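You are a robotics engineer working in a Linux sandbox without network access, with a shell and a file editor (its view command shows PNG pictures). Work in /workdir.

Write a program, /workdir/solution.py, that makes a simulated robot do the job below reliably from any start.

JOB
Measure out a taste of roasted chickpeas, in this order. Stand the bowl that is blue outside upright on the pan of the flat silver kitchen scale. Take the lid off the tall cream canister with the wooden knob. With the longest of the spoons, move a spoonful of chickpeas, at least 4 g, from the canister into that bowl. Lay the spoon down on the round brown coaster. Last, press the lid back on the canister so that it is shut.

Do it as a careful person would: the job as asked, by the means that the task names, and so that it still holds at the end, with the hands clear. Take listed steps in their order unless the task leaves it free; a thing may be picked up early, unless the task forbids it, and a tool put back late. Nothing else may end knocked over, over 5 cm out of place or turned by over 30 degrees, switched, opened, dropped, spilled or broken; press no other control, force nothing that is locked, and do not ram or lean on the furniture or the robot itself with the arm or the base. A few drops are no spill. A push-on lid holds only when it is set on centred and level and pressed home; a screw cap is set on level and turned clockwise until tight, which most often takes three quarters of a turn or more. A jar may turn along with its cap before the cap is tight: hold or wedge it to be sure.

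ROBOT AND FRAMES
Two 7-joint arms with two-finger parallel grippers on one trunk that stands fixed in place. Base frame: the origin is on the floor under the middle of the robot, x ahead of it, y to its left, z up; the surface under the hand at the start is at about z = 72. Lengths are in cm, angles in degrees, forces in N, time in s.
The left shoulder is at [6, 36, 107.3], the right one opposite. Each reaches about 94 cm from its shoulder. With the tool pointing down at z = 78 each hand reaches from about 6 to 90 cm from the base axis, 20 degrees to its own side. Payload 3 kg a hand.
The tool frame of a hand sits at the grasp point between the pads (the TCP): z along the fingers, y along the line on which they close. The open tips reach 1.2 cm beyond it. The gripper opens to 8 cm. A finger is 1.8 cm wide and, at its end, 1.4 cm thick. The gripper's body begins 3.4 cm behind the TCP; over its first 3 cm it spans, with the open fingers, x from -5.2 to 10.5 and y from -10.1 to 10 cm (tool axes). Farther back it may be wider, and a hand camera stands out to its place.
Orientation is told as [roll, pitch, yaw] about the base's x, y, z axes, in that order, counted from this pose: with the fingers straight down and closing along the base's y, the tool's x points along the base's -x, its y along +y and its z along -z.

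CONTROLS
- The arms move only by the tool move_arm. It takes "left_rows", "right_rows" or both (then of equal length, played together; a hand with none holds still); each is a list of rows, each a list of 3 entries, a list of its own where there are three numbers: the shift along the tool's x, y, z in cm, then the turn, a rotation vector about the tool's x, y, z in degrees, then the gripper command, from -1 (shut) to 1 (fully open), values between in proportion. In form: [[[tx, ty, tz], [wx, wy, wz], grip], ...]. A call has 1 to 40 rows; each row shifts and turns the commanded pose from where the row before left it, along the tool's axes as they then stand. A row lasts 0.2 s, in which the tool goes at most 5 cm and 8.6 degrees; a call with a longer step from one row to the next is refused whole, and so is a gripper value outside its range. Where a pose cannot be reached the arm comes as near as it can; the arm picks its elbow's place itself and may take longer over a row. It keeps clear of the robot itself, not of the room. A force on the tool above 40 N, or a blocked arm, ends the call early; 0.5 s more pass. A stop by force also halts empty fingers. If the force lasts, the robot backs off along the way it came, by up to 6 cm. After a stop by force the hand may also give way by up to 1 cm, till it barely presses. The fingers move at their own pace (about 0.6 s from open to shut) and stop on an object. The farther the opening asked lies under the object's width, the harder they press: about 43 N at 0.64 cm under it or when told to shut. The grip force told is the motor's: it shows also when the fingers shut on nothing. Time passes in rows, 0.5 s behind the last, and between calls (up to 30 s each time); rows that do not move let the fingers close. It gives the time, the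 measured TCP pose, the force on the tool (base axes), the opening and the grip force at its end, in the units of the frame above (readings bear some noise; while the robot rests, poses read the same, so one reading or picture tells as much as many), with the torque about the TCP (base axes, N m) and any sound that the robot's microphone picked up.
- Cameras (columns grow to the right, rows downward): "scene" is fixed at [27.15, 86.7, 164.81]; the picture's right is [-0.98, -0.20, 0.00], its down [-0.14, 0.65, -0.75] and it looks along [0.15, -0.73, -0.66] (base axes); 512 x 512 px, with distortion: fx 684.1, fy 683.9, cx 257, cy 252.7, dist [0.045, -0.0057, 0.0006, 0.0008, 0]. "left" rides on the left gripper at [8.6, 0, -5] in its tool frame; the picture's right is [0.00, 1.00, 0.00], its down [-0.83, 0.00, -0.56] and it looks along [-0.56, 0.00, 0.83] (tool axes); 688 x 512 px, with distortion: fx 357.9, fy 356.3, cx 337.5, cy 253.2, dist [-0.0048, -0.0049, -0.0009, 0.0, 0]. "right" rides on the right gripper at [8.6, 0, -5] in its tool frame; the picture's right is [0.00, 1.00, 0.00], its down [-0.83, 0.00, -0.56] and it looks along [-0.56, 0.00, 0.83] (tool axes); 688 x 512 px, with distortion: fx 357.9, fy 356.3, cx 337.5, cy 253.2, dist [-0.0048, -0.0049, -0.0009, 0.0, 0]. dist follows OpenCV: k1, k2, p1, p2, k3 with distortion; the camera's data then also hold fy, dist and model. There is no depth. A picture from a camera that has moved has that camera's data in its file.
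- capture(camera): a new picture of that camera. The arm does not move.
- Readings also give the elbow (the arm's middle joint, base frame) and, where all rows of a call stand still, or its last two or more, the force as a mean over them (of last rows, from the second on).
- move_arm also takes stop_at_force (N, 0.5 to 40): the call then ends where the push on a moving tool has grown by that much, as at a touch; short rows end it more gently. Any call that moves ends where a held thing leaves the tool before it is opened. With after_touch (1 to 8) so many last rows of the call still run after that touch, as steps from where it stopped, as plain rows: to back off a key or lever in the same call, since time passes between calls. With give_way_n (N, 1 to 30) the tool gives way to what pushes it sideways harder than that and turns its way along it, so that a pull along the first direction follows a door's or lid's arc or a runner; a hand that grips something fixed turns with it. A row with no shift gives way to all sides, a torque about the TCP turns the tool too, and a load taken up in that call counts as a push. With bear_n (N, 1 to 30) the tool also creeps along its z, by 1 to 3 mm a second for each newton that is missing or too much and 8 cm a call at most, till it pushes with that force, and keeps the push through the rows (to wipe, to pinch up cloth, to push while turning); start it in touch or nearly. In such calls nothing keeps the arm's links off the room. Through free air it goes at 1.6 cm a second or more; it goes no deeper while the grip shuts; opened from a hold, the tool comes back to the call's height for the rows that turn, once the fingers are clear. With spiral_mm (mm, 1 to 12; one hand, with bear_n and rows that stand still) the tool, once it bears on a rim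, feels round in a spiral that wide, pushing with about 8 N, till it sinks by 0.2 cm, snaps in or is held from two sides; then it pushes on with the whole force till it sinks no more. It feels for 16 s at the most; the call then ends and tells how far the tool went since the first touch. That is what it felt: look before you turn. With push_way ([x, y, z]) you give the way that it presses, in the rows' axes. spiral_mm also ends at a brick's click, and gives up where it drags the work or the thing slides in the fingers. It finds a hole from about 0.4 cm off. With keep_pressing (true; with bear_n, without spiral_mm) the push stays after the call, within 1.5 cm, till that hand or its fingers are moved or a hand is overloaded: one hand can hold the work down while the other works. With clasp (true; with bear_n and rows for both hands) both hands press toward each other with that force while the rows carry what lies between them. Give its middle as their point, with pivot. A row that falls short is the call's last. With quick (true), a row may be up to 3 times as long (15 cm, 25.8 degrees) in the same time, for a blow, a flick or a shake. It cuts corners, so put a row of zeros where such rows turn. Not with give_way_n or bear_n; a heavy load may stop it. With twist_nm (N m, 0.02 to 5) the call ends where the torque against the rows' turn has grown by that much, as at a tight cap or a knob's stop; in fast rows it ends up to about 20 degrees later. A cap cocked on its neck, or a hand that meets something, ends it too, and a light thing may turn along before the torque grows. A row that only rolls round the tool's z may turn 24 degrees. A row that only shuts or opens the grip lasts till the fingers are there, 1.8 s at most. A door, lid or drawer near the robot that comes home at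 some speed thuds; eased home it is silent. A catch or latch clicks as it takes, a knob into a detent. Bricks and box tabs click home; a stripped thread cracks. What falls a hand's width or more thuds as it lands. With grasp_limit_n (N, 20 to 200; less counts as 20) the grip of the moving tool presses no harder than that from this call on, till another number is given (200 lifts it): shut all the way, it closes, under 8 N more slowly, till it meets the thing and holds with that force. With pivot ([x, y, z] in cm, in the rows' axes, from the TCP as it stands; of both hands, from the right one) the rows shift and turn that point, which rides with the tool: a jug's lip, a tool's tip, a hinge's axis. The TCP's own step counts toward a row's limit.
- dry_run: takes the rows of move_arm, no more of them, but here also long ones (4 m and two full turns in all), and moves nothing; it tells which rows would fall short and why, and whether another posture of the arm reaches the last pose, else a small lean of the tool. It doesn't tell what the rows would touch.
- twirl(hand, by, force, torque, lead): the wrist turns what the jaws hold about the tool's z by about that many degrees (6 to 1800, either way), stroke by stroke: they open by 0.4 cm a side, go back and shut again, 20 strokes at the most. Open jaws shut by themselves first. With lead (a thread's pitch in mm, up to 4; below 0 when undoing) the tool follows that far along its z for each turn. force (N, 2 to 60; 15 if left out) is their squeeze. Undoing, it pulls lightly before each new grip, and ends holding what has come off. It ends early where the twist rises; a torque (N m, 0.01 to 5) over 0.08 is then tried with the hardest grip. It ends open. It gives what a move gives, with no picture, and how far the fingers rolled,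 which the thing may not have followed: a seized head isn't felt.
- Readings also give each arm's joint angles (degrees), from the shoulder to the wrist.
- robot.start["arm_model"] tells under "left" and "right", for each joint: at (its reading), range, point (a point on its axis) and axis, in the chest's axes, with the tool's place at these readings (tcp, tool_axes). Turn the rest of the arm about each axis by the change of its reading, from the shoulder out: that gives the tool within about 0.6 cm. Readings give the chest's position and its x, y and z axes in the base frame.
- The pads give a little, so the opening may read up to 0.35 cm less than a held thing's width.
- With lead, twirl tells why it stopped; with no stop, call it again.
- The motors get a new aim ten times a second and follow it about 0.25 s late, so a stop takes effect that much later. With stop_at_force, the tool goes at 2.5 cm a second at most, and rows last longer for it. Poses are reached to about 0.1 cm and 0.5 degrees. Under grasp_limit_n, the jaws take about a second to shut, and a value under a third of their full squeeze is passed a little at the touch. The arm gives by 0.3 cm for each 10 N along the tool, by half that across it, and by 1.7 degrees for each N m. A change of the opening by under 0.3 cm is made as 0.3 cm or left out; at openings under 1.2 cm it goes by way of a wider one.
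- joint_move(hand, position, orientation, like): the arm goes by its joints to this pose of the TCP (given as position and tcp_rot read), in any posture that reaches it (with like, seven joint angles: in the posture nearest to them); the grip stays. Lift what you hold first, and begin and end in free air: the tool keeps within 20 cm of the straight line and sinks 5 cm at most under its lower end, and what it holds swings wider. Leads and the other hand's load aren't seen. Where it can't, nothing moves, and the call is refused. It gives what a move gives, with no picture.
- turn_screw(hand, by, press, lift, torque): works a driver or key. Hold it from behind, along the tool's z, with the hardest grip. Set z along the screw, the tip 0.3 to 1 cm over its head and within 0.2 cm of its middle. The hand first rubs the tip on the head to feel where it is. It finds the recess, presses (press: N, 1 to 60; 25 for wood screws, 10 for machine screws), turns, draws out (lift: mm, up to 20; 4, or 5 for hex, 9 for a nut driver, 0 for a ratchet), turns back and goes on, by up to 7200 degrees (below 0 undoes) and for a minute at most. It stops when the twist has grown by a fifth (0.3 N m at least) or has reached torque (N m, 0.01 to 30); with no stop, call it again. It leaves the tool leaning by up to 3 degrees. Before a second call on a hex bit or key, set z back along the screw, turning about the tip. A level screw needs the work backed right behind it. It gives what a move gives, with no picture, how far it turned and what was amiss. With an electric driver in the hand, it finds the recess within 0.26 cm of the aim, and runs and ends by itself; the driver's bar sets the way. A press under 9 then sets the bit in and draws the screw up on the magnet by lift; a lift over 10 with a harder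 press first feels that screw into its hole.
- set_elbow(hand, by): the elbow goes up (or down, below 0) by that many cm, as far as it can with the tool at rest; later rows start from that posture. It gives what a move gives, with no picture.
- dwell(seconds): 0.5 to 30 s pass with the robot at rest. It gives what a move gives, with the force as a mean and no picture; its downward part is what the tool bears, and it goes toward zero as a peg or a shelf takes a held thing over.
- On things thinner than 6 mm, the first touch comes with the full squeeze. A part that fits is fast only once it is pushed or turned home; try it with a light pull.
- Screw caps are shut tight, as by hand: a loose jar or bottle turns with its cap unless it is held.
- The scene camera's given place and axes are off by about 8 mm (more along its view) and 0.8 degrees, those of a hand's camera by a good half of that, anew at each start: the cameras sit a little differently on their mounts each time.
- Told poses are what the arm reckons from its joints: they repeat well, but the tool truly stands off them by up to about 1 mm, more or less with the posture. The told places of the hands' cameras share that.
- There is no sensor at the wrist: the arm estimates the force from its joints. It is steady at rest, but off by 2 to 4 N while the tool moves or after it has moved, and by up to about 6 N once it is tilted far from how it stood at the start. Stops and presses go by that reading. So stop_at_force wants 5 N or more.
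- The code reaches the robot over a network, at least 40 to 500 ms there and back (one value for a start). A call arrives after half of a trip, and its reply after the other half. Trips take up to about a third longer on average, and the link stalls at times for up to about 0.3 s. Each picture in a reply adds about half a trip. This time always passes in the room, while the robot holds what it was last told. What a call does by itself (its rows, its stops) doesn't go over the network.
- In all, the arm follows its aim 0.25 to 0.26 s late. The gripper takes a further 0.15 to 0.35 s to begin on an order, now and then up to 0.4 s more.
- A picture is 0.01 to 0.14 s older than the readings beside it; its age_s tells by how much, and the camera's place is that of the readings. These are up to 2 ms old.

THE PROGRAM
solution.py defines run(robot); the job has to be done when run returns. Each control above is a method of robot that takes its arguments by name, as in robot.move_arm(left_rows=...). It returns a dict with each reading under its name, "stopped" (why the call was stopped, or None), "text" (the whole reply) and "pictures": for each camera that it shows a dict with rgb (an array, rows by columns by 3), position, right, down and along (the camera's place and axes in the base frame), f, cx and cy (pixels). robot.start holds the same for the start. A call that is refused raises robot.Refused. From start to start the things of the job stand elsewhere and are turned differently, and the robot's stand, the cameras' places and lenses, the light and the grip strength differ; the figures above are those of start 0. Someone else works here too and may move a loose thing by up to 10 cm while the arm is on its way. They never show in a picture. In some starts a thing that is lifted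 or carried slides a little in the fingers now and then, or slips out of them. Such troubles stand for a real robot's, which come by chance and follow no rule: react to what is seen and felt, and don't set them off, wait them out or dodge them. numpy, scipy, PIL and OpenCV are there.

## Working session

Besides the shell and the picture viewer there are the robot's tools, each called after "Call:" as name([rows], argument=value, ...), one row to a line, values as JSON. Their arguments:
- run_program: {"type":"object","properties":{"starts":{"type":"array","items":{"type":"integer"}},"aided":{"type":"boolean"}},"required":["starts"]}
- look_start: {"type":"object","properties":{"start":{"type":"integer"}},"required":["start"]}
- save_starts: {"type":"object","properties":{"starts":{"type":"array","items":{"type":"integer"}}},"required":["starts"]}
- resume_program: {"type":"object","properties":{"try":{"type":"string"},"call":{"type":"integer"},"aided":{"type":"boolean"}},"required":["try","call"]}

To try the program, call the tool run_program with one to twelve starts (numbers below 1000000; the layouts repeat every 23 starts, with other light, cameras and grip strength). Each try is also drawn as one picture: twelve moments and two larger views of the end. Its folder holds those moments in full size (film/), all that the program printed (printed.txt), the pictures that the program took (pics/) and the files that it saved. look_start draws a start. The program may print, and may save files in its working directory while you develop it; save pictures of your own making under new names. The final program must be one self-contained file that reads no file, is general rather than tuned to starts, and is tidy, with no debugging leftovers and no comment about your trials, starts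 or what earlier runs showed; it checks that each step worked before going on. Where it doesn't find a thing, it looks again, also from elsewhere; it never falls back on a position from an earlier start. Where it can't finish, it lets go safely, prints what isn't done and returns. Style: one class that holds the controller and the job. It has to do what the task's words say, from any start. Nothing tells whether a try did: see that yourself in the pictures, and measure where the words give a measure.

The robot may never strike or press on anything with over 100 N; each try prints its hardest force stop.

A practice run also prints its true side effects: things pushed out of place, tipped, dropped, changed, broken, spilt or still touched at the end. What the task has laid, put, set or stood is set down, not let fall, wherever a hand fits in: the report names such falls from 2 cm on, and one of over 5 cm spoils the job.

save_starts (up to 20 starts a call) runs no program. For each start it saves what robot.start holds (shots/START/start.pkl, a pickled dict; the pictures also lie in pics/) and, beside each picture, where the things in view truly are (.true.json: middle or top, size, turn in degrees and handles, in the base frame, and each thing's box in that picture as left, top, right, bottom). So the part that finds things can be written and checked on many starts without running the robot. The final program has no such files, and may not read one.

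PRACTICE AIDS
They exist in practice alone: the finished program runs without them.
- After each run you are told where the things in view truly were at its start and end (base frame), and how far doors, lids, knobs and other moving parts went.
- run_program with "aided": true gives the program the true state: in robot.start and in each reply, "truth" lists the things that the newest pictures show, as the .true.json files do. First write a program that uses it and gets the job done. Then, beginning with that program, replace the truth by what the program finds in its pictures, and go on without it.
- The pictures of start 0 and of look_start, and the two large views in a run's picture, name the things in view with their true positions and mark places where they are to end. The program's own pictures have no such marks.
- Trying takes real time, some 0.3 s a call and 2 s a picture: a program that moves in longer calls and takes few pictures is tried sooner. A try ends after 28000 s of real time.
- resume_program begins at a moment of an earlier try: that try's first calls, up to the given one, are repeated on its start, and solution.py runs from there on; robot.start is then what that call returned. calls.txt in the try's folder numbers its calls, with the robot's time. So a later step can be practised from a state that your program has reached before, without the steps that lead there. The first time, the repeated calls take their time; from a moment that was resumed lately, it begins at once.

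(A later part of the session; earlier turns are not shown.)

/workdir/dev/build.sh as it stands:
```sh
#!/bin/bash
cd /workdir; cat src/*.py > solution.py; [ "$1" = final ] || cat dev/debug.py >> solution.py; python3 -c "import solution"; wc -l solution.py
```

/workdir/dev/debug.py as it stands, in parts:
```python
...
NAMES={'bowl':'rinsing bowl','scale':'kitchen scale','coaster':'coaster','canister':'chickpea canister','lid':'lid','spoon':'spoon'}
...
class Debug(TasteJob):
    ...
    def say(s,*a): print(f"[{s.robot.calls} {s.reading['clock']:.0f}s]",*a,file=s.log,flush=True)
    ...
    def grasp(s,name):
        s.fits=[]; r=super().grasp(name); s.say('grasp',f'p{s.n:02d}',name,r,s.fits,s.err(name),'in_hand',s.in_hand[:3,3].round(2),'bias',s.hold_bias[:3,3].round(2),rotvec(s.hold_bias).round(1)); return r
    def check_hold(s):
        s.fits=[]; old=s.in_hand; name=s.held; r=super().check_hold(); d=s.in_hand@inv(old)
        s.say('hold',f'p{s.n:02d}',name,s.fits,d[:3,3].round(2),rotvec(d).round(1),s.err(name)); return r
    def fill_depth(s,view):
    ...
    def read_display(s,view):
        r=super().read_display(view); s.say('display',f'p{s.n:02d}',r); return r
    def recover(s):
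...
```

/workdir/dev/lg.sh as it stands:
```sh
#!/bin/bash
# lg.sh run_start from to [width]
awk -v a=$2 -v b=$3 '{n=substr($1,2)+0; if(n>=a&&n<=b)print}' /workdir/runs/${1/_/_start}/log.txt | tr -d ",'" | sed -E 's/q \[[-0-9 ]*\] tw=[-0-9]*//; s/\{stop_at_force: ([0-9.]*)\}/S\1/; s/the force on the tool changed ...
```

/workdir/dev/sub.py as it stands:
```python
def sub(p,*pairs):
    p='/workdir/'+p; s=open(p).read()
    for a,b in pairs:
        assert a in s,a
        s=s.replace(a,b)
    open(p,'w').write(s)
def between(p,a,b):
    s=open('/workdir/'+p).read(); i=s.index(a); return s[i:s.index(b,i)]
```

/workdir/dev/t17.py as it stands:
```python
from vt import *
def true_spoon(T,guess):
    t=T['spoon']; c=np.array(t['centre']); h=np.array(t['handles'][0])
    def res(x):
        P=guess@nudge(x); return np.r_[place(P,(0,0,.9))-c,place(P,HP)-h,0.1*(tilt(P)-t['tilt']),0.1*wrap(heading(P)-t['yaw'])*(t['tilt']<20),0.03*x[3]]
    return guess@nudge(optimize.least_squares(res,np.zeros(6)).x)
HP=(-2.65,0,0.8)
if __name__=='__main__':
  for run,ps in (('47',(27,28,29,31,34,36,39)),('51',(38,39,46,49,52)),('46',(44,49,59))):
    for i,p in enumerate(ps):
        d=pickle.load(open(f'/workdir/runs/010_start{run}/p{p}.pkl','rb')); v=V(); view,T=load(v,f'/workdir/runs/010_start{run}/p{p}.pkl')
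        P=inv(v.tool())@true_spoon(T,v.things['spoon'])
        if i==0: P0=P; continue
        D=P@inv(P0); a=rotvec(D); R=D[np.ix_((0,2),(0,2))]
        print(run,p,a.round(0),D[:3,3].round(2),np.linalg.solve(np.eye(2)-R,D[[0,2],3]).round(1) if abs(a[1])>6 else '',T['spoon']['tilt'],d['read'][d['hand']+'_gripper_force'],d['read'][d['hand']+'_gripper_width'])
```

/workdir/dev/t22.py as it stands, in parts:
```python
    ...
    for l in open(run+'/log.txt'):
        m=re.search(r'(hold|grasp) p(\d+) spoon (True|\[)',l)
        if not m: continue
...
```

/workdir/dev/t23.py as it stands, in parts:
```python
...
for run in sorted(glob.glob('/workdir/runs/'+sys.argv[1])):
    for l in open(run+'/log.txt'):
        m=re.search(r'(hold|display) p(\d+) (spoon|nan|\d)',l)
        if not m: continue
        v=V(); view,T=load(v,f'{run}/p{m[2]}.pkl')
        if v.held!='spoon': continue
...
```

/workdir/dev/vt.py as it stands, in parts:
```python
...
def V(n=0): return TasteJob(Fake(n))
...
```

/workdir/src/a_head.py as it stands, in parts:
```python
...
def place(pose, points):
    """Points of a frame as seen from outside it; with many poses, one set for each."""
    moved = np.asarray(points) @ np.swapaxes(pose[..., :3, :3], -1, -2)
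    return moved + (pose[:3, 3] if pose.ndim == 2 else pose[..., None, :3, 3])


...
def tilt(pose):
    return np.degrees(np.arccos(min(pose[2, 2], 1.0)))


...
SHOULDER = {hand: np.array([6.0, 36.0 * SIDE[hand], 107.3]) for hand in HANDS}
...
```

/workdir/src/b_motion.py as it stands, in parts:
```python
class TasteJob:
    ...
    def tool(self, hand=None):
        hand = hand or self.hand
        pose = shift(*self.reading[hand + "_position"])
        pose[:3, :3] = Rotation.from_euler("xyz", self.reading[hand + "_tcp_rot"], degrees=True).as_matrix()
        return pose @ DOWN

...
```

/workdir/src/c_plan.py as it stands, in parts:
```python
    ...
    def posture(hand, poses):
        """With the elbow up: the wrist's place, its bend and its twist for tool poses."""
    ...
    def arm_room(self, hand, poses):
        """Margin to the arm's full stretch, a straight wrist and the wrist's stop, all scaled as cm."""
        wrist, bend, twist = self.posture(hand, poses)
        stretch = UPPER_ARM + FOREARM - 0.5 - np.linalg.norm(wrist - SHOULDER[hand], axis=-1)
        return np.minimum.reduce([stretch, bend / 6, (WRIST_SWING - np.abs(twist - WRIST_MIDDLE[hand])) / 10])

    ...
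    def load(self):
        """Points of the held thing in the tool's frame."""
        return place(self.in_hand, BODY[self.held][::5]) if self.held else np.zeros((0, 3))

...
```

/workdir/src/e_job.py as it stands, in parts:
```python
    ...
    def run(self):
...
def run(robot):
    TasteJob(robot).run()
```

```bash
cd /workdir/dev && cat > t24.py <<'E'
from sim import *
import traceback
class M(Mock):
    def send(s,paths,**o):
        for h,p in paths.items():
            r=s.arm_room(h,np.array(p))
            if r.min()<0.15:
                w,b,t=s.posture(h,np.array(p)); i=r.argmin()
                print([f.name for f in traceback.extract_stack()][4:-1],h,i,len(p),r.min().round(1),p[i][:3,3].round(0),'reach',np.linalg.norm(w[i]-SHOULDER[h]).round(1),'bend',b.round(0)[::2],'tw',t.round(0)[::2])
        super().send(paths,**o)
for n in map(int,sys.argv[1:]): print(n); M(n).run()
E
python3 t24.py 2 0 5 13 14 | cut -c1-420
```

```text
2
['scoop', 'hover', 'carry', 'travel', 'go', 'move', 'play'] left 26 40 -3.1 [60. -8. 89.] reach 74.5 bend [ 41.  44.  48.  56.  63.  71.  79.  86.  94. 102. 112. 118. 118. 117.
 115. 112. 108.  95.  85.  76.] tw [ 42.  48.  53.  49.  45.  40.  35.  29.  23.  17.   9.   1.  -9. -18.
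 -28. -37. -46. -50. -54. -59.]
Done, with 9 g of chickpeas in the bowl.
0
['scoop', 'hover', 'carry', 'travel', 'go', 'move', 'play'] right 6 31 0.1 [39. -6. 94.] reach 27.5 bend [ 1. 19. 12.  1.  6.  9. 15. 22. 29. 37. 46. 55. 64. 75. 72. 69.] tw [-20.   0. 178. 190. 162. 133. 114. 101.  91.  84.  77.  72.  67.  63.
  61.  59.]
Done, with 9 g of chickpeas in the bowl.
5
['put_aside', 'set_down', 'set_down', 'move', 'play'] left 2 12 0.1 [37. 24. 77.] reach 25.7 bend [ 1.  0. 17. 17. 16. 16.] tw [-84. -84. -84. -84. -84. -84.]
Done, with 9 g of chickpeas in the bowl.
13
['take_lid', 'take', 'travel', 'go', 'move', 'play'] left 15 17 0.1 [ 74.  -4. 101.] reach 71.3 bend [70. 69. 68. 68. 69. 71. 73. 78. 83.] tw [-41. -42. -43. -44. -45. -45. -45. -45. -44.]
Done, with 9 g of chickpeas in the bowl.
14
['take_spoon', 'put_aside', 'set_down', 'set_down', 'move', 'play'] left 5 7 0.0 [31.  7. 73.] reach 32.1 bend [ 2.  1.  0. 20.] tw [-41. -41. -41. -41.]
Done, with 9 g of chickpeas in the bowl.
```

```bash
cd /workdir/dev && python3 - <<'E'
from sub import *
sub('dev/debug.py',("s.say('hold',f'p{s.n:02d}',name,s.fits,","s.say('hold',f'p{s.n:02d}',name,[s.fits[0],max(s.fits[1:])],"),
("s.say('display',f'p{s.n:02d}',r); return r","s.say('display',f'p{s.n:02d}',r); s.notes.append(r); return r"))
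E
cat > t25.py <<'E'
from t17 import *
import re
for name in sys.argv[2:]:
  errs=[]
  for run in sorted(glob.glob('/workdir/runs/'+sys.argv[1])):
    out=''
    for l in open(run+'/log.txt'):
        m=re.search(r'(hold|grasp) p(\d+) '+name+r' (True|\[)',l)
        if not m: continue
        if m[1]=='grasp':
            v=V(); view,T=load(v,f'{run}/p{m[2]}.pkl'); v.set_jaws=lambda o:None; v.grasp(name); ih=v.in_hand; out+=f'\n{run[-2:]}:'
        else:
            view,T=load(v,f'{run}/p{m[2]}.pkl'); v.in_hand=ih; v.things[name]=v.tool()@ih; t0=time.time(); v.check_hold(); ih=v.in_hand; dt=time.time()-t0
        t=T.get(NAMES[name])
        if not t: continue
        P=v.tool()@ih; e=place(P,(0,0,{'bowl':3.4,'lid':2.2,'spoon':.9}[name]))-t['centre']
        out+=f" {np.hypot(*e[:2]):.1f},{e[2]:.1f}({tilt(P):.0f}/{t.get('tilt')})"
    print(out.strip('\n').replace('-0.0','0').replace('0.0','0').replace('0.','.'))
  print(name,dt)
E
python3 t25.py '010*' bowl spoon lid
```

```text
46: .5,0(0/0) .5,0(5/6) .4,0(1/1)
47: .2,0(0/0) .1,0(5/5) .1,0(1/1)
48: .1,0(0/0) .2,-.1(5/5) .2,-.1(3/3)
49: .4,0(0/0) .4,0(5/5) .3,0(0/0)
50: .3,0(0/0) .4,3.1(0/8) .5,2.9(0/8)
50: .3,0(0/0) .2,.1(6/6) .3,.2(1/0) .5,1.7(1/3) .5,1.7(1/3) .4,1.8(1/3) .5,1.8(1/3) .3,1.8(1/2) .4,1.8(1/3) .4,1.8(1/3) .3,1.9(1/2) .4,1.9(1/3)
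51: .6,0(0/1) .5,-.1(5/4)
51: .5,-.1(0/1) .5,-.1(6/5) .4,-.1(1/0)
52: .2,0(0/0) .2,-.1(3/3) .1,0(1/1)
53: .3,0(0/0) .2,0(4/4) .2,0(1/1)
bowl 0.033833980560302734
46: .9,0(0/17) .8,0(0/17)
46: .2,-.2(27/15) .1,-.1(14/6)
46: .3,0(0/4) .3,0(1/4) .3,0(6/7) .4,.1(1/4) .3,.2(5/4) .4,.1(5/5) .4,.2(5/4) .5,0(4/8)
47: .1,0(0/0) .1,0(0/0) .1,.1(1/2) .2,.1(3/5) .1,.1(7/6) .2,.1(3/5) .3,.1(14/13)
48: .1,0(0/0) .2,-.1(2/0) .3,-.1(6/9) .3,-.1(7/10) .3,.1(8/7) .4,-.2(3/6) .4,-.2(0/3)
49: .2,0(0/1) .3,0(0/1) .2,-.3(2/6) .2,-.3(2/5) .2,-.2(2/5) .2,0(1/2) .4,.1(0/1)

51: .1,0(0/0) .1,0(0/0)
51: .1,-.2(11/4)
51: .1,0(0/0) 0,0(0/0) .2,0(4/4) .2,0(6/5) .2,0(5/5) .2,.3(10/15) .1,0(9/11)
52: .3,0(0/0) .2,0(0/0) .2,0(4/6) .2,.2(5/4) .2,.1(5/4) .2,.1(7/5) .5,.2(1/5)
53: .3,0(0/0) .3,0(0/0) .4,-.2(2/6) .3,-.2(2/6) .4,-.2(2/6) .3,-.2(4/7) .3,-.2(0/3)
spoon 0.21029210090637207
46: .6,0(0/1) .6,.1(0/1) .6,0(0/1)
46: .5,0(0/0) .5,.1(0/0)
46: .6,0(0/0) .5,.1(0/0) .6,0(0/0)
47: 0,0(0/0) .1,.1(0/0) 0,0(3/4)
47: 0,0(0/0) 0,0(0/0) 0,0(0/0)
48: .1,0(0/0) .2,.1(0/0) .2,0(5/5)
48: 0,0(0/0) .1,0(0/0) .1,0(4/5)
49: .3,0(0/0) .3,0(0/0) .2,0(0/0)
49: .3,0(0/0) .3,0(0/0) .3,0(0/0)

51: .4,0(0/0) .3,0(0/0) .3,0(0/0)
51: .2,0(0/0) .2,0(0/0) .2,0(0/0)
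52: .2,0(0/0) .1,0(0/0) .1,-.1(1/0)
52: .2,0(0/0) .2,0(0/0) .2,0(0/0)
53: .2,.1(0/0) .3,0(0/0) .3,.1(0/0)
53: .2,0(0/0) .2,0(0/0) .3,0(1/0)
lid 0.018328189849853516
```

```bash
cd /workdir && dev/build.sh
```

```text
1225 solution.py
```

Call:
run_program(starts=[54,55,56,57,58,59,60,61], aided=true)

```text
start 54: the program ran to its end; ended at 240 s after 135 calls; force stops 0; side effects: none; picture: runs/011_start54/film.png
truly, at the start (base frame, cm): rinsing bowl middle [36.6, 26.4, 75.4], turned -49.0 degrees; kitchen scale pan top [45.8, -16.0, 73.8], turned -90.0 degrees; chickpea canister middle [59.3, 19.3, 78.7], turned 173.0 degrees; spoon middle [53.5, 5.6, 72.9], turned 30.0 degrees; coaster middle [79.3, 22.1, 72.3], turned 180.0 degrees; mug middle [66.4, 43.2, 84.4], turned -114.0 degrees; paper napkin middle [67.5, 54.9, 81.2], its own corners [[60.7, 61.6, 83.7], [60.4, 48.1, 83.4], [75.4, 48.1, 80.8], [75.4, 61.7, 80.8]], 100% lying open; mug middle [73.3, 42.5, 84.4], turned -128.0 degrees; paper napkin middle [67.5, 55.0, 81.0], its own corners [[60.7, 61.7, 83.5], [60.4, 48.1, 83.2], [75.4, 48.2, 80.7], [75.4, 61.8, 80.7]], 98% lying open; paper napkin middle [67.5, 54.9, 80.9], its own corners [[60.6, 61.6, 83.3], [60.4, 48.1, 83.1], [75.4, 48.1, 80.6], [75.4, 61.7, 80.6]], 100% lying open; lid middle [59.3, 19.3, 86.3], turned 173.0 degrees; kitchen scale middle [44.0, -16.0, 72.9], turned -90.0 degrees; saucer middle [62.5, -25.5, 72.9], turned -90.0 degrees; kitchen scale tare button middle [35.4, -21.5, 73.9], slid to -0.0 (shut 0.0, open 0.2); teaspoon middle [73.0, -26.0, 72.7], turned 93.0 degrees; tea cup middle [82.2, 43.1, 83.6], turned -97.0 degrees
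truly, at the end (base frame, cm): rinsing bowl middle [45.5, -17.6, 77.2], turned -20.0 degrees; kitchen scale pan top [45.8, -16.0, 73.8], turned -90.0 degrees; chickpea canister middle [59.3, 19.4, 78.7], turned 173.0 degrees; spoon middle [78.3, 19.1, 73.2], turned 74.0 degrees; coaster middle [79.3, 22.1, 72.3], turned 180.0 degrees
truly, parts that move: kitchen scale tare button slides from 0 (shut) to 2 (open) mm: -0 at the start, -0 to -0 on the way, -0 at the end
Done, with 9 g of chickpeas in the bowl.
[333.0, 'fill 4.7', 'spoon moved 6@71', 'spoon moved 2@73', 342.0]

start 55: the program ran to its end; ended at 227 s after 133 calls; force stops 0; side effects: none; picture: runs/011_start55/film.png
truly, at the start (base frame, cm): rinsing bowl middle [42.4, 15.5, 75.4], turned -62.0 degrees; kitchen scale pan top [45.8, -21.0, 73.8], turned -90.0 degrees; chickpea canister middle [66.6, -11.8, 78.7], turned 169.0 degrees; spoon middle [44.2, -2.3, 72.9], turned -13.0 degrees; coaster middle [74.8, 14.4, 72.3], turned -76.0 degrees; mug middle [66.4, 38.2, 84.4], turned -114.0 degrees; kitchen scale middle [44.0, -21.0, 72.9], turned -90.0 degrees; lid middle [66.6, -11.8, 86.3], turned 169.0 degrees; mug middle [73.3, 37.5, 84.4], turned -128.0 degrees; kitchen scale tare button middle [35.4, -26.5, 73.9], slid to -0.0 (shut 0.0, open 0.2); saucer middle [62.5, -30.5, 72.9], turned -90.0 degrees; tea cup middle [82.2, 38.1, 83.6], turned -97.0 degrees; paper napkin middle [67.5, 49.9, 81.2], its own corners [[60.7, 56.6, 83.7], [60.4, 43.0, 83.4], [75.4, 43.1, 80.8], [75.4, 56.7, 80.8]], 100% lying open; paper napkin middle [67.5, 49.9, 81.0], its own corners [[60.7, 56.7, 83.5], [60.4, 43.1, 83.2], [75.4, 43.2, 80.7], [75.4, 56.8, 80.7]], 98% lying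 open; paper napkin middle [67.5, 49.9, 80.9], its own corners [[60.6, 56.6, 83.3], [60.4, 43.1, 83.1], [75.4, 43.1, 80.6], [75.4, 56.7, 80.6]], 100% lying open; paper napkin middle [67.5, 49.9, 80.8], its own corners [[60.6, 56.7, 83.2], [60.4, 43.1, 82.9], [75.4, 43.2, 80.5], [75.4, 56.8, 80.5]], 97% lying open
truly, at the end (base frame, cm): rinsing bowl middle [45.9, -22.2, 77.2], turned -179.0 degrees; kitchen scale pan top [45.8, -21.0, 73.8], turned -90.0 degrees; chickpea canister middle [66.9, -11.9, 78.7], turned 169.0 degrees; spoon middle [71.8, 13.7, 73.2], turned 15.0 degrees; coaster middle [74.9, 14.4, 72.3], turned -76.0 degrees
truly, parts that move: kitchen scale tare button slides from 0 (shut) to 2 (open) mm: -0 at the start, -0 to -0 on the way, -0 at the end
Done, with 10 g of chickpeas in the bowl.
['bowl moved 10@17', 333.0, 'fill 5.0', nan, 343.0]

start 56: the program ran to its end; ended at 261 s after 171 calls; force stops 0; side effects: none; picture: runs/011_start56/film.png
truly, at the start (base frame, cm): rinsing bowl middle [43.0, 21.8, 75.4], turned 91.0 degrees; kitchen scale pan top [45.8, -21.0, 73.8], turned -90.0 degrees; chickpea canister middle [58.6, -2.3, 78.7], turned 170.0 degrees; spoon middle [36.5, 6.0, 72.9], turned -166.0 degrees; coaster middle [84.8, 11.7, 72.3], turned -12.0 degrees; lid middle [58.6, -2.3, 86.3], turned 170.0 degrees; kitchen scale middle [44.0, -21.0, 72.9], turned -90.0 degrees; mug middle [66.4, 38.2, 84.4], turned -114.0 degrees; saucer middle [62.5, -30.5, 72.9], turned -90.0 degrees; mug middle [73.3, 37.5, 84.4], turned -128.0 degrees; teaspoon middle [73.0, -31.0, 72.7], turned 93.0 degrees; paper napkin middle [67.5, 49.9, 81.2], its own corners [[60.7, 56.6, 83.7], [60.4, 43.0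, 83.4], [75.4, 43.1, 80.8], [75.4, 56.7, 80.8]], 100% lying open; paper napkin middle [67.5, 49.9, 81.0], its own corners [[60.7, 56.7, 83.5], [60.4, 43.1, 83.2], [75.4, 43.2, 80.7], [75.4, 56.8, 80.7]], 98% lying open; paper napkin middle [67.5, 49.9, 80.9], its own corners [[60.6, 56.6, 83.3], [60.4, 43.1, 83.1], [75.4, 43.1, 80.6], [75.4, 56.7, 80.6]], 100% lying open; teaspoon middle [77.0, -31.0, 72.7], turned 86.0 degrees; saucer middle [62.5, -47.0, 72.9], turned -90.0 degrees
truly, at the end (base frame, cm): rinsing bowl middle [45.8, -20.9, 77.2], turned -14.0 degrees; kitchen scale pan top [45.8, -21.0, 73.8], turned -90.0 degrees; chickpea canister middle [58.8, -2.4, 78.7], turned 170.0 degrees; spoon middle [81.9, 10.9, 73.2], turned 15.0 degrees; coaster middle [84.8, 11.7, 72.3], turned -12.0 degrees
truly, parts that move: kitchen scale tare button slides from 0 (shut) to 2 (open) mm: -0 at the start, -0 to -0 on the way, -0 at the end
Trouble: the bowl slipped out of the fingers.
Trouble: the spoon slipped out of the fingers.
Trouble: the lid slipped out of the fingers.
Done, with 10 g of chickpeas in the bowl.
[333.0, 'fill 5.0', 343.0, 'lid moved 3@150']

start 57: the program ran to its end; ended at 295 s after 183 calls; force stops 0; side effects: none; picture: runs/011_start57/film.png
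truly, at the start (base frame, cm): rinsing bowl middle [38.4, 25.9, 75.4], turned -87.0 degrees; kitchen scale pan top [45.8, -16.0, 73.8], turned -90.0 degrees; chickpea canister middle [67.7, 10.1, 78.7], turned -160.0 degrees; spoon middle [36.9, 11.2, 72.9], turned -10.0 degrees; coaster middle [84.8, 9.6, 72.3], turned -64.0 degrees; mug middle [66.4, 43.2, 84.4], turned -114.0 degrees; lid middle [67.7, 10.1, 86.3], turned -160.0 degrees; mug middle [73.3, 42.5, 84.4], turned -128.0 degrees; paper napkin middle [67.5, 54.9, 81.2], its own corners [[60.7, 61.6, 83.7], [60.4, 48.0, 83.4], [75.4, 48.1, 80.8], [75.4, 61.7, 80.8]], 100% lying open; paper napkin middle [67.5, 54.9, 81.0], its own corners [[60.7, 61.7, 83.5], [60.4, 48.1, 83.2], [75.4, 48.2, 80.7], [75.4, 61.8, 80.7]], 98% lying open; paper napkin middle [67.5, 54.9, 80.9], its own corners [[60.6, 61.6, 83.3], [60.4, 48.1, 83.1], [75.4, 48.1, 80.6], [75.4, 61.7, 80.6]], 100% lying open; paper napkin middle [67.5, 54.9, 80.8], its own corners [[60.6, 61.7, 83.2], [60.4, 48.1, 82.9], [75.4, 48.2, 80.5], [75.4, 61.8, 80.5]], 97% lying open; saucer middle [62.5, -25.5, 72.9], turned -90.0 degrees; teaspoon middle [73.0, -26.0, 72.7], turned 93.0 degrees; teaspoon middle [77.0, -26.0, 72.7], turned 86.0 degrees; kitchen scale middle [44.0, -16.0, 72.9], turned -90.0 degrees
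truly, at the end (base frame, cm): rinsing bowl middle [45.5, -16.1, 77.2], turned -59.0 degrees; kitchen scale pan top [45.8, -16.0, 73.8], turned -90.0 degrees; chickpea canister middle [68.1, 10.0, 78.7], turned -160.0 degrees; spoon middle [85.3, 12.8, 73.2], turned -90.0 degrees; coaster middle [84.8, 9.6, 72.3], turned -64.0 degrees
truly, parts that move: kitchen scale tare button slides from 0 (shut) to 2 (open) mm: -0 at the start, -0 to -0 on the way, -0 at the end
Trouble: the left hand has no room.
Trouble: the left hand has no room.
Done, with 5 g of chickpeas in the bowl.
[333.0, 'fill 4.8', 338.0]

start 58: the program ran to its end; ended at 222 s after 128 calls; force stops 0; side effects: none; picture: runs/011_start58/film.png
truly, at the start (base frame, cm): rinsing bowl middle [44.9, 22.8, 75.4], turned 14.0 degrees; kitchen scale pan top [45.8, -21.0, 73.8], turned -90.0 degrees; chickpea canister middle [65.9, -3.0, 78.7], turned -17.0 degrees; spoon middle [41.8, 5.2, 72.9], turned 7.0 degrees; coaster middle [83.2, 4.0, 72.3], turned 122.0 degrees; lid middle [65.9, -3.0, 86.3], turned -17.0 degrees; mug middle [66.4, 38.2, 84.4], turned -114.0 degrees; saucer middle [62.5, -30.5, 72.9], turned -90.0 degrees; teaspoon middle [73.0, -31.0, 72.7], turned 93.0 degrees; teaspoon middle [77.0, -31.0, 72.7], turned 86.0 degrees; mug middle [73.3, 37.5, 84.4], turned -128.0 degrees; kitchen scale middle [44.0, -21.0, 72.9], turned -90.0 degrees; milk jug middle [83.0, -40.0, 77.0], turned 60.0 degrees; sugar bowl lid middle [90.0, -27.5, 79.6], turned -90.0 degrees; saucer middle [62.5, -47.0, 72.9], turned -90.0 degrees; kitchen scale tare button middle [35.4, -26.5, 73.9], slid to -0.0 (shut 0.0, open 0.2)
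truly, at the end (base frame, cm): rinsing bowl middle [45.9, -20.8, 77.2], turned -78.0 degrees; kitchen scale pan top [45.8, -21.0, 73.8], turned -90.0 degrees; chickpea canister middle [66.1, -3.2, 78.7], turned -17.0 degrees; spoon middle [82.3, 7.1, 73.2], turned -76.0 degrees; coaster middle [83.2, 4.0, 72.3], turned 122.0 degrees
truly, parts that move: kitchen scale tare button slides from 0 (shut) to 2 (open) mm: -0 at the start, -0 to -0 on the way, -0 at the end
Done, with 11 g of chickpeas in the bowl.
[333.0, 'fill 4.8', 344.0]

start 59: the program ran to its end; ended at 234 s after 131 calls; force stops 0; side effects: none; picture: runs/011_start59/film.png
truly, at the start (base frame, cm): rinsing bowl middle [41.5, 9.8, 75.4], turned -85.0 degrees; kitchen scale pan top [50.8, -26.0, 73.8], turned -90.0 degrees; chickpea canister middle [73.6, -4.2, 78.7], turned 124.0 degrees; spoon middle [50.2, -9.2, 72.9], turned -25.0 degrees; coaster middle [74.2, 11.4, 72.3], turned 119.0 degrees; mug middle [71.4, 33.2, 84.4], turned -114.0 degrees; mug middle [78.3, 32.5, 84.4], turned -128.0 degrees; paper napkin middle [72.5, 44.9, 81.2], its own corners [[65.7, 51.6, 83.7], [65.4, 38.0, 83.4], [80.4, 38.1, 80.8], [80.4, 51.7, 80.8]], 100% lying open; paper napkin middle [72.5, 44.9, 81.0], its own corners [[65.7, 51.7, 83.5], [65.4, 38.1, 83.2], [80.4, 38.2, 80.7], [80.4, 51.8, 80.7]], 98% lying open; paper napkin middle [72.5, 44.9, 80.9], its own corners [[65.6, 51.6, 83.3], [65.4, 38.1, 83.1], [80.4, 38.1, 80.6], [80.4, 51.7, 80.6]], 100% lying open; paper napkin middle [72.5, 44.9, 80.8], its own corners [[65.6, 51.7, 83.2], [65.4, 38.1, 82.9], [80.4, 38.2, 80.5], [80.4, 51.8, 80.5]], 97% lying open; tea cup middle [87.2, 33.1, 83.6], turned -97.0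 degrees; kitchen scale middle [49.0, -26.0, 72.9], turned -90.0 degrees; kitchen scale tare button middle [40.4, -31.5, 73.9], slid to -0.0 (shut 0.0, open 0.2); serving tray middle [85.0, 40.0, 82.0], turned -90.0 degrees; low stool middle [87.2, 40.5, 76.0], turned -97.0 degrees
truly, at the end (base frame, cm): rinsing bowl middle [50.7, -27.7, 77.2], turned -28.0 degrees; kitchen scale pan top [50.8, -26.0, 73.8], turned -90.0 degrees; chickpea canister middle [73.8, -4.2, 78.7], turned 125.0 degrees; spoon middle [71.1, 11.5, 73.2], turned 1.0 degrees; coaster middle [74.2, 11.4, 72.3], turned 119.0 degrees
truly, parts that move: kitchen scale tare button slides from 0 (shut) to 2 (open) mm: -0 at the start, -0 to -0 on the way, -0 at the end
Done, with 11 g of chickpeas in the bowl.
['bowl moved 5@15', 333.0, 'fill 4.4', 344.0]

start 60: the program ran to its end; ended at 396 s after 279 calls; force stops 0; side effects: none; picture: runs/011_start60/film.png
truly, at the start (base frame, cm): rinsing bowl middle [38.1, 16.4, 75.4], turned -168.0 degrees; kitchen scale pan top [40.8, -21.0, 73.8], turned -90.0 degrees; chickpea canister middle [58.0, -12.5, 78.7], turned 171.0 degrees; spoon middle [35.0, -3.9, 72.9], turned 165.0 degrees; coaster middle [78.3, 6.1, 72.3], turned 158.0 degrees; lid middle [58.0, -12.5, 86.3], turned 171.0 degrees; mug middle [61.4, 38.2, 84.4], turned -114.0 degrees; mug middle [68.3, 37.5, 84.4], turned -128.0 degrees; saucer middle [57.5, -30.5, 72.9], turned -90.0 degrees; teaspoon middle [68.0, -31.0, 72.7], turned 93.0 degrees; tea cup middle [77.2, 38.1, 83.6], turned -97.0 degrees; teaspoon middle [72.0, -31.0, 72.7], turned 86.0 degrees; milk jug middle [78.0, -40.0, 77.0], turned 60.0 degrees; tea cup middle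 [84.7, 37.4, 83.6], turned -92.0 degrees; sugar bowl lid middle [85.0, -27.5, 79.6], turned -90.0 degrees; saucer middle [57.5, -47.0, 72.9], turned -90.0 degrees
truly, at the end (base frame, cm): rinsing bowl middle [40.7, -22.4, 77.2], turned 101.0 degrees; kitchen scale pan top [40.8, -21.0, 73.8], turned -90.0 degrees; chickpea canister middle [58.0, -12.5, 78.7], turned 171.0 degrees; spoon middle [35.9, 14.0, 72.9], turned -179.0 degrees; coaster middle [78.3, 6.1, 72.3], turned 158.0 degrees; mug middle [61.4, 38.2, 84.4], turned -114.0 degrees
truly, parts that move: kitchen scale tare button slides from 0 (shut) to 2 (open) mm: -0 at the start, -0 to -0 on the way, -0 at the end
Trouble: the spoon slipped out of the fingers.
Trouble: the spoon could not be grasped.
Trouble: the spoon could not be grasped.
Trouble: the spoon could not be grasped.
Trouble: the spoon could not be grasped.
Not done: spoon the chickpeas into the bowl, lay the spoon on the coaster, leave the bowl on the scale, press the lid on.
[333.0, 'fill 5.0']

start 61: the program ran to its end; ended at 270 s after 134 calls; force stops 0; side effects: spilled 8 ml or g; chickpea canister was pushed out of place; dessert spoon is still touched; something was spilt; picture: runs/011_start61/film.png
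truly, at the start (base frame, cm): rinsing bowl middle [43.3, 18.5, 75.4], turned -148.0 degrees; kitchen scale pan top [50.8, -21.0, 73.8], turned -90.0 degrees; chickpea canister middle [69.6, -7.9, 78.7], turned -62.0 degrees; spoon middle [40.2, 0.8, 72.9], turned -5.0 degrees; coaster middle [65.9, 14.6, 72.3], turned -7.0 degrees; lid middle [69.6, -7.9, 86.3], turned -62.0 degrees; kitchen scale middle [49.0, -21.0, 72.9], turned -90.0 degrees; kitchen scale tare button middle [40.4, -26.5, 73.9], slid to -0.0 (shut 0.0, open 0.2); mug middle [71.4, 38.2, 84.4], turned -114.0 degrees; saucer middle [67.5, -30.5, 72.9], turned -90.0 degrees; mug middle [78.3, 37.5, 84.4], turned -128.0 degrees; teaspoon middle [78.0, -31.0, 72.7], turned 93.0 degrees; saucer middle [67.5, -47.0, 72.9], turned -90.0 degrees; tea cup middle [87.2, 38.1, 83.6], turned -97.0 degrees; paper napkin middle [72.5, 49.9, 81.2], its own corners [[65.7, 56.6, 83.7], [65.4, 43.0, 83.4], [80.4, 43.1, 80.8], [80.4, 56.7, 80.8]], 100% lying open; paper napkin middle [72.5, 49.9, 81.0], its own corners [[65.7, 56.7, 83.5], [65.4, 43.1, 83.2], [80.4, 43.2, 80.7], [80.4, 56.8, 80.7]], 98% lying open
truly, at the end (base frame, cm): rinsing bowl middle [51.6, -22.9, 77.2], turned 28.0 degrees; kitchen scale pan top [50.8, -21.0, 73.8], turned -90.0 degrees; chickpea canister middle [76.9, -11.4, 78.7], turned -29.0 degrees; spoon middle [41.8, -18.0, 94.5], turned -92.0 degrees; coaster middle [65.9, 14.6, 72.3], turned -7.0 degrees; kitchen scale middle [49.0, -21.0, 72.9], turned -90.0 degrees; kitchen scale tare button middle [40.4, -26.5, 73.9], slid to -0.0 (shut 0.0, open 0.2); lid middle [57.5, -0.7, 74.2], turned -32.0 degrees; saucer middle [67.5, -30.5, 72.9], turned -90.0 degrees
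truly, parts that move: kitchen scale tare button slides from 0 (shut) to 2 (open) mm: -0 at the start, -0 to -0 on the way, -0 at the end
Trouble: the spoon met something in the bowl.
Trouble: the spoon met something in the bowl.
Trouble: the right hand stopped short: out of reach.
Trouble: the right hand stopped short: out of reach.
Trouble: the right hand stopped short: out of reach.
Trouble: the right hand stopped short: out of reach.
Trouble: the right hand stopped short: out of reach.
Trouble: the right hand stopped short: out of reach.
Trouble: the right hand stopped short: out of reach.
Trouble: the right hand stopped short: out of reach.
Not done: spoon the chickpeas into the bowl, lay the spoon on the coaster, leave the bowl on the scale, press the lid on.
[333.0, 'fill 5.0', 333.0]
```

```bash
cd /workdir && grep -n STEP runs/011_start61/log.txt; dev/lg.sh 011_61 68 108 200
```

```text
1:[0 0s] STEP survey
6:[9 8s] STEP stand_bowl
45:[46 62s] STEP open_canister
65:[64 92s] STEP serve
135:[125 256s] STEP withdraw
[68 104s] mv r 2 [35.6 1.12 83.55] d=0.09/0.1 F [-1.2 -1.3 1.1] w 2.65 
[69 108s] mv r 15 S7.0 [35.55 1.07 76.5] d=0.05/0.6 F [-1.2 -0.2 0.5] w 2.65 
[70 108s] look p23 spoon True [1.00/270] moved=0.05 err=[-0.24 -0.03 0.0] tilt=0/0 yaw=1
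[71 111s] mv r 10 S5 [35.58 1.16 73.47] d=0.44/0.3 F [-0.6 -0.6 1.0] w 2.65 row 10 (right hand): FORCE
[72 111s] mv r 1 [35.56 1.15 73.62] d=0.02/0.1 F [-0.5 -0.4 -0.5] w 2.65 
[73 113s] mv r 3 [35.57 1.16 73.62] d=0.01/0.0 F [-0.5 -0.3 -0.6] w 0.97 
[74 113s] grasp p24 spoon True [0.97/170 0.97/181] err=[-0.24 -0.03 0.0] tilt=0/0 yaw=1 in_hand [3.72 0.64 3.06] bias [ 0.04 -0.19 0.42] [ 0. -4.6 -1.4]
[75 115s] mv r 4 [35.54 1.1 76.64] d=0.07/0.1 F [-0.4 -0.1 -0.6] w 0.97 
[76 115s] hold p25 spoon [0.96/181 0.98/186] [-0. -0. 0.] [-0. 0. 0.] err=[-0.15 -0.34 -0.05] tilt=22/0 yaw=-2
[77 120s] mv r 20 [66.62 3.06 88.52] d=0.18/0.2 F [-0.6 -0.8 0.6] w 0.97 
[78 120s] hold p26 spoon [0.55/104 0.95/177] [0.13 0.14 0.04] [-0. -1.2 0.3] err=[-0.34 -0.21 -0.35] tilt=7/24 yaw=-2
[79 120s] look p27 canister True [0.46/65 0.72/97] moved=0.46 err=[-0.39 0.12 0.05] tilt=0/0
[80 122s] mv r 2 [66.21 3.38 88.35] d=0.04/0.3 F [-0.1 -0.4 0.4] w 0.97 
[81 124s] mv r 11 [67.14 -0.27 99.01] d=0.10/0.1 F [-0.3 -0.1 0.0] w 0.97 
[82 128s] mv r 14 S7.0 [67.33 -0.46 92.61] d=0.09/0.6 F [-1.0 0.2 0.2] w 0.97 
[83 131s] mv r 15 S10 [67.78 -2.34 88.58] d=0.03/0.5 F [-1.1 -0.6 0.8] w 0.97 
[84 138s] mv r 32 S10 [66.24 3.36 87.8] d=0.07/0.3 F [-1.2 -1.9 0.1] w 0.97 
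[85 138s] hold p28 spoon [0.89/169 0.98/185] [-0.03 -0.05 0.03] [-0. 0.8 0.1] err=[-0.31 -0.2 -0.25] tilt=9/24 yaw=-2
[86 140s] mv r 1 [66.18 3.31 87.89] d=0.02/0.5 F [-0.7 -0.9 -0.1] w 0.98 
[87 146s] mv r 29 [50.79 -8.46 85.02] d=0.08/0.2 F [-1.4 -0.4 0.9] w 0.98 
[88 146s] hold p29 spoon [0.85/170 0.94/181] [0.12 0.03 0.06] [-0. -0.2 0.1] err=[-0.38 -0.15 -0.23] tilt=8/23 yaw=-3
[89 146s] look p30 bowl True [0.69/79 0.72/82 0.65/73] moved=0.26 err=[-0.24 0.08 -1.8] tilt=0/0
[90 151s] mv r 17 [41.88 -12.24 83.15] d=0.16/0.2 F [-0.5 -0.7 0.5] w 0.98 
[91 151s] hold p31 spoon [0.82/155 0.97/185] [-0.03 -0.07 0.05] [ 0. -2.4 0.1] err=[0.03 -0.27 -0.47] tilt=6/23 yaw=-2
[92 151s] look p32 bowl True [0.58/60 0.70/71] moved=0.08 err=[-0.26 -0.0 -1.8] tilt=0/0
[93 153s] mv r 2 [41.9 -12.2 83.27] d=0.08/0.2 F [-1.1 -0.4 0.3] w 0.98 
[94 162s] mv r 40 S7.0 [58.96 -9.66 80.73] d=13.84/58.3 F [-0.7 -1.5 1.5] w 0.98 row 26 (right hand): FORCE
[95 164s] mv r 3 [58.96 -9.66 80.73] d=0.00/0.4 F [-1.7 -2.7 3.6] w 0.98 
[96 165s] mv r 3 [59.02 -9.69 87.58] d=0.16/0.5 F [-1.4 -0.7 -0.3] w 0.98 
[96 165s] ERROR the spoon met something in the bowl [serve:1075 pour:1059]
[96 165s] RECOVER 
[97 166s] mv r 3 [59.02 -9.63 89.69] d=0.13/0.1 F [-1.8 -0.9 -2.1] w 0.98 
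[98 169s] mv r 12 [41.53 -24.95 92.02] d=0.19/0.2 F [-1.5 -0.2 0.0] w 0.98 
[99 169s] look p33 scale True [0.97/107] moved=0.18 err=[0.01 0.04 0.0] tilt=0/0
[99 169s] display p33 333.0
[100 174s] mv r 20 [66.13 3.37 88.51] d=0.12/0.4 F [-2.3 -1.8 -0.7] w 0.98 
[101 174s] hold p34 spoon [0.83/156 0.95/178] [-0.08 0.11 -0.01] [ 0. 2. -0.4] err=[-0.26 -0.18 -0.32] tilt=10/25 yaw=-2
[102 174s] look p35 canister True [0.70/95] moved=0.49 err=[-0.35 0.09 0.05] tilt=0/0
[103 176s] mv r 2 [66.62 3.15 88.5] d=0.02/0.2 F [-1.3 -0.6 -0.6] w 0.98 
[104 178s] mv r 11 [67.69 -0.65 99.09] d=0.05/0.5 F [-1.4 0.5 -1.8] w 0.97 
[105 182s] mv r 15 S7.0 [67.6 -0.77 92.28] d=0.07/0.2 F [-1.4 -0.6 -1.1] w 0.97 
[106 186s] mv r 15 S10 [68.26 -2.85 88.51] d=0.07/0.2 F [-1.0 0.3 1.1] w 0.97 
[107 193s] mv r 32 S10 [66.68 3.13 87.94] d=0.09/0.4 F [-1.3 -0.6 -0.7] w 0.97 
[108 193s] hold p36 spoon [0.93/177 0.94/178] [-0. 0. 0.] [ 0. -0. -0.] err=[-0.35 -0.2 -0.34] tilt=8/24 yaw=-2
```

View /workdir/runs/011_start61/film.png

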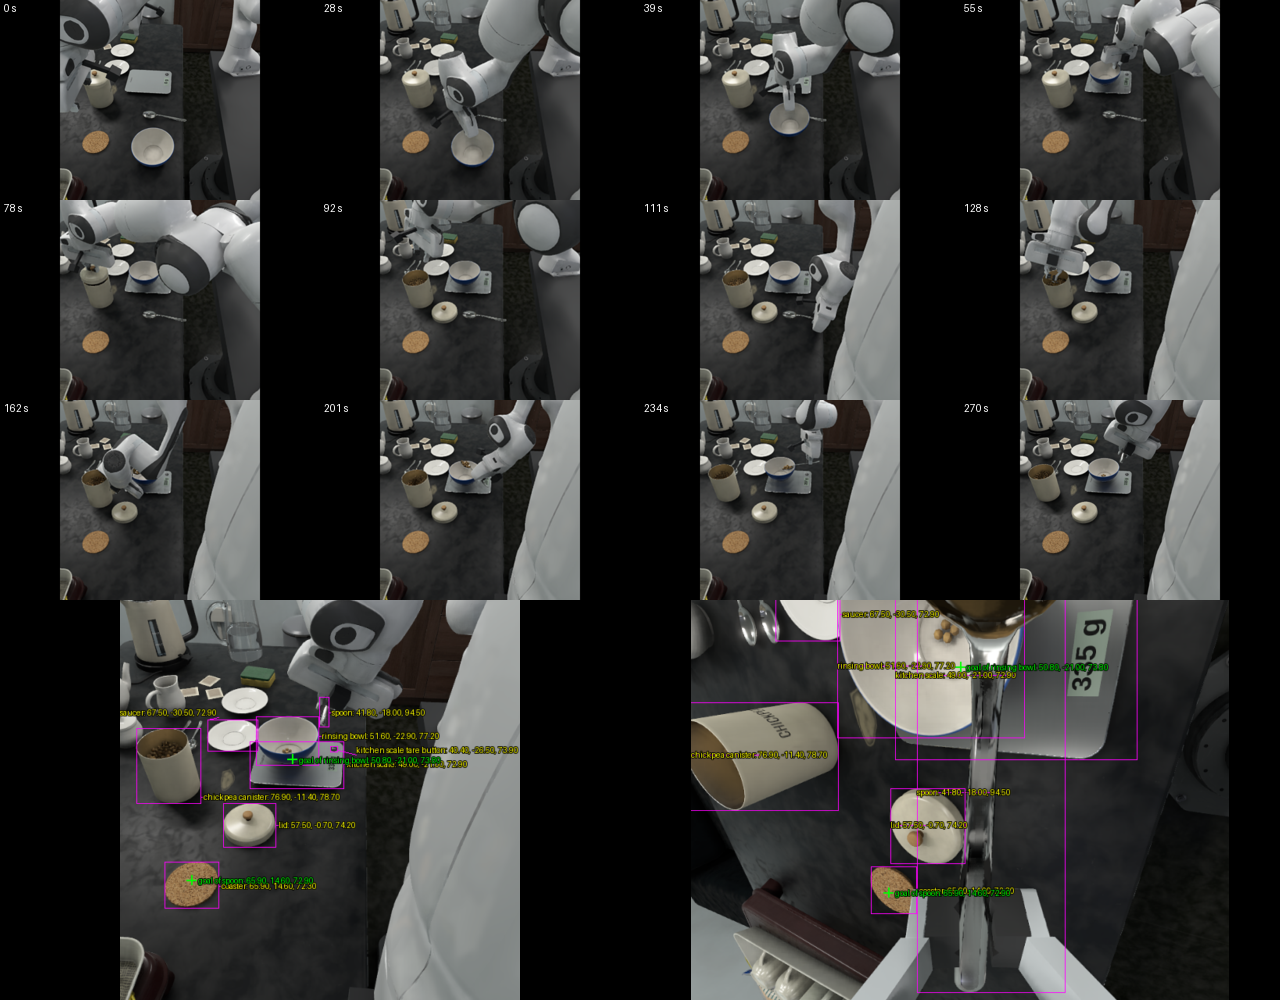

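```bash
cd /workdir && awk '{n=substr($1,2)+0; if(n>=86)print}' runs/011_start61/log.txt | grep -v -E "RECOVER|look|hold" | tr -d ",'" | sed -E 's/F \[[-0-9. ]*\]//; s/the force on the tool changed.*/FORCE/; s/  +/ /g' | cut -c1-190
```

```text
[86 140s] mv r 1 [66.18 3.31 87.89] d=0.02/0.5 w 0.98 q [43 41 -5 91 -44 48 -35] tw=34 
[87 146s] mv r 29 [50.79 -8.46 85.02] d=0.08/0.2 w 0.98 q [46 21 -7 128 -51 44 -9] tw=8 
[90 151s] mv r 17 [41.88 -12.24 83.15] d=0.16/0.2 w 0.98 q [46 10 -12 149 -109 22 3] tw=-4 
[93 153s] mv r 2 [41.9 -12.2 83.27] d=0.08/0.2 w 0.98 q [46 10 -11 150 -107 25 3] tw=-4 
[94 162s] mv r 40 {stop_at_force: 7.0} [58.96 -9.66 80.73] d=13.84/58.3 w 0.98 q [41 38 -8 106 -32 55 -2] tw=-1 row 26 (right hand): FORCE
[95 164s] mv r 3 [58.96 -9.66 80.73] d=0.00/0.4 w 0.98 q [41 38 -8 106 -32 55 -2] tw=-1 
[96 165s] mv r 3 [59.02 -9.69 87.58] d=0.16/0.5 w 0.98 q [40 30 -7 107 -31 61 -6] tw=4 
[96 165s] ERROR the spoon met something in the bowl [serve:1075 pour:1059]
[97 166s] mv r 3 [59.02 -9.63 89.69] d=0.13/0.1 w 0.98 q [40 28 -7 107 -31 63 -7] tw=5 
[98 169s] mv r 12 [41.53 -24.95 92.02] d=0.19/0.2 w 0.98 q [29 -5 -10 146 -6 58 -7] tw=8 
[99 169s] display p33 333.0
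[100 174s] mv r 20 [66.13 3.37 88.51] d=0.12/0.4 w 0.98 q [44 41 -5 90 -46 51 -34] tw=33 
[103 176s] mv r 2 [66.62 3.15 88.5] d=0.02/0.2 w 0.98 q [42 41 -4 91 -45 49 -35] tw=35 
[104 178s] mv r 11 [67.69 -0.65 99.09] d=0.05/0.5 w 0.97 q [-11 30 43 109 16 21 -84] tw=105 
[105 182s] mv r 15 {stop_at_force: 7.0} [67.6 -0.77 92.28] d=0.07/0.2 w 0.97 q [-11 39 43 110 15 13 -88] tw=117 
[106 186s] mv r 15 {stop_at_force: 10} [68.26 -2.85 88.51] d=0.07/0.2 w 0.97 q [-3 38 32 110 10 12 -85] tw=113 
[107 193s] mv r 32 {stop_at_force: 10} [66.68 3.13 87.94] d=0.09/0.4 w 0.97 q [57 43 -22 92 -31 43 -42] tw=34 
[109 194s] mv r 1 [66.58 3.22 88.01] d=0.06/0.3 w 0.98 q [57 43 -22 92 -31 43 -42] tw=34 
[110 201s] mv r 31 [41.95 -12.26 83.3] d=0.05/0.3 w 0.98 q [69 12 -35 148 -109 18 7] tw=-5 
[113 203s] mv r 2 [41.96 -12.24 83.3] d=0.02/0.4 w 0.98 q [69 12 -35 148 -107 18 5] tw=-3 
[114 218s] mv r 40 {stop_at_force: 7.0} [66.2 -22.51 81.16] d=0.13/0.3 w 0.97 q [36 49 -25 88 4 71 17] tw=-28 
[115 234s] mv r 40 {stop_at_force: 7.0} [39.38 -27.23 81.67] d=0.16/0.3 w 0.98 q [51 6 -37 160 68 28 113] tw=-114 
[116 237s] mv r 40 {stop_at_force: 7.0} [38.91 -23.69 81.92] d=8.85/44.4 w 0.98 q [86 9 -62 160 88 26 119] tw=-118 
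[117 238s] mv r 3 [38.91 -23.68 81.92] d=0.01/0.0 w 0.98 q [86 9 -62 160 88 26 119] tw=-118 
[118 247s] mv r 40 [38.87 -23.67 87.58] d=0.07/0.7 w 0.97 q [66 -10 -62 163 -105 6 -9] tw=-51 
[119 250s] mv r 9 [38.91 -23.65 88.85] d=0.08/0.8 w 0.98 q [140 -14 -137 141 -152 -27 -26] tw=213 
[119 250s] ERROR the spoon met something in the bowl [serve:1075 pour:1059]
[120 251s] mv r 3 [38.86 -23.66 90.8] d=0.07/0.4 w 0.98 q [137 -11 -135 141 -150 -30 -27] tw=208 
[121 252s] mv r 17 [38.87 -23.62 94.24] d=8.19/70.9 w 0.98 q [108 -13 -100 139 -164 -33 -10] tw=200 
[122 253s] mv r 3 [38.73 -23.55 94.67] d=1.58/0.6 w 0.98 q [104 -12 -97 139 -162 -33 -11] tw=200 
[123 254s] mv r 2 [38.71 -23.55 94.84] d=1.41/0.6 w 0.98 q [102 -13 -95 139 -164 -33 -9] tw=199 
[124 255s] mv r 3 [38.71 -23.43 95.3] d=1.54/0.8 w 0.98 q [98 -13 -91 140 -163 -33 -10] tw=199 
[125 256s] mv r 2 [38.66 -23.45 95.47] d=1.37/1.0 w 0.98 q [96 -13 -89 140 -163 -33 -10] tw=199 
[125 256s] STEP withdraw
[126 262s] mv r 40 [41.87 -13.07 91.7] d=7.25/140.8 w 0.98 q [-75 -35 108 125 -161 -33 118] tw=7 
[126 262s] ERROR the right hand stopped short: out of reach [withdraw:1110 put_aside:972 carry:933 travel:345 go:312]
[127 263s] mv r 3 [41.89 -13.19 92.24] d=1.47/0.6 w 0.98 q [-74 -34 107 126 -161 -33 118] tw=7 
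[128 264s] mv r 2 [41.8 -13.14 92.51] d=1.19/0.6 w 0.98 q [-74 -34 106 126 -161 -33 118] tw=8 
[129 265s] mv r 3 [41.85 -13.27 93.03] d=1.49/0.8 w 0.98 q [-72 -33 105 126 -162 -33 118] tw=8 
[130 266s] mv r 2 [41.74 -13.38 93.33] d=1.21/1.0 w 0.98 q [-72 -32 104 126 -162 -33 118] tw=9 
[131 267s] mv r 3 [41.79 -13.51 93.85] d=1.49/0.5 w 0.98 q [-70 -32 102 127 -162 -33 118] tw=9 
[132 268s] mv r 2 [41.8 -13.52 94.38] d=0.96/0.7 w 0.98 q [-70 -32 101 127 -162 -33 118] tw=11 
[133 269s] mv r 3 [41.6 -13.59 95.15] d=1.25/1.3 w 0.98 q [-66 -31 98 128 -163 -33 118] tw=11 
[134 270s] mv r 2 [41.61 -13.6 95.15] d=1.25/1.3 w 0.98 q [-66 -31 98 128 -163 -33 118] tw=11 
```

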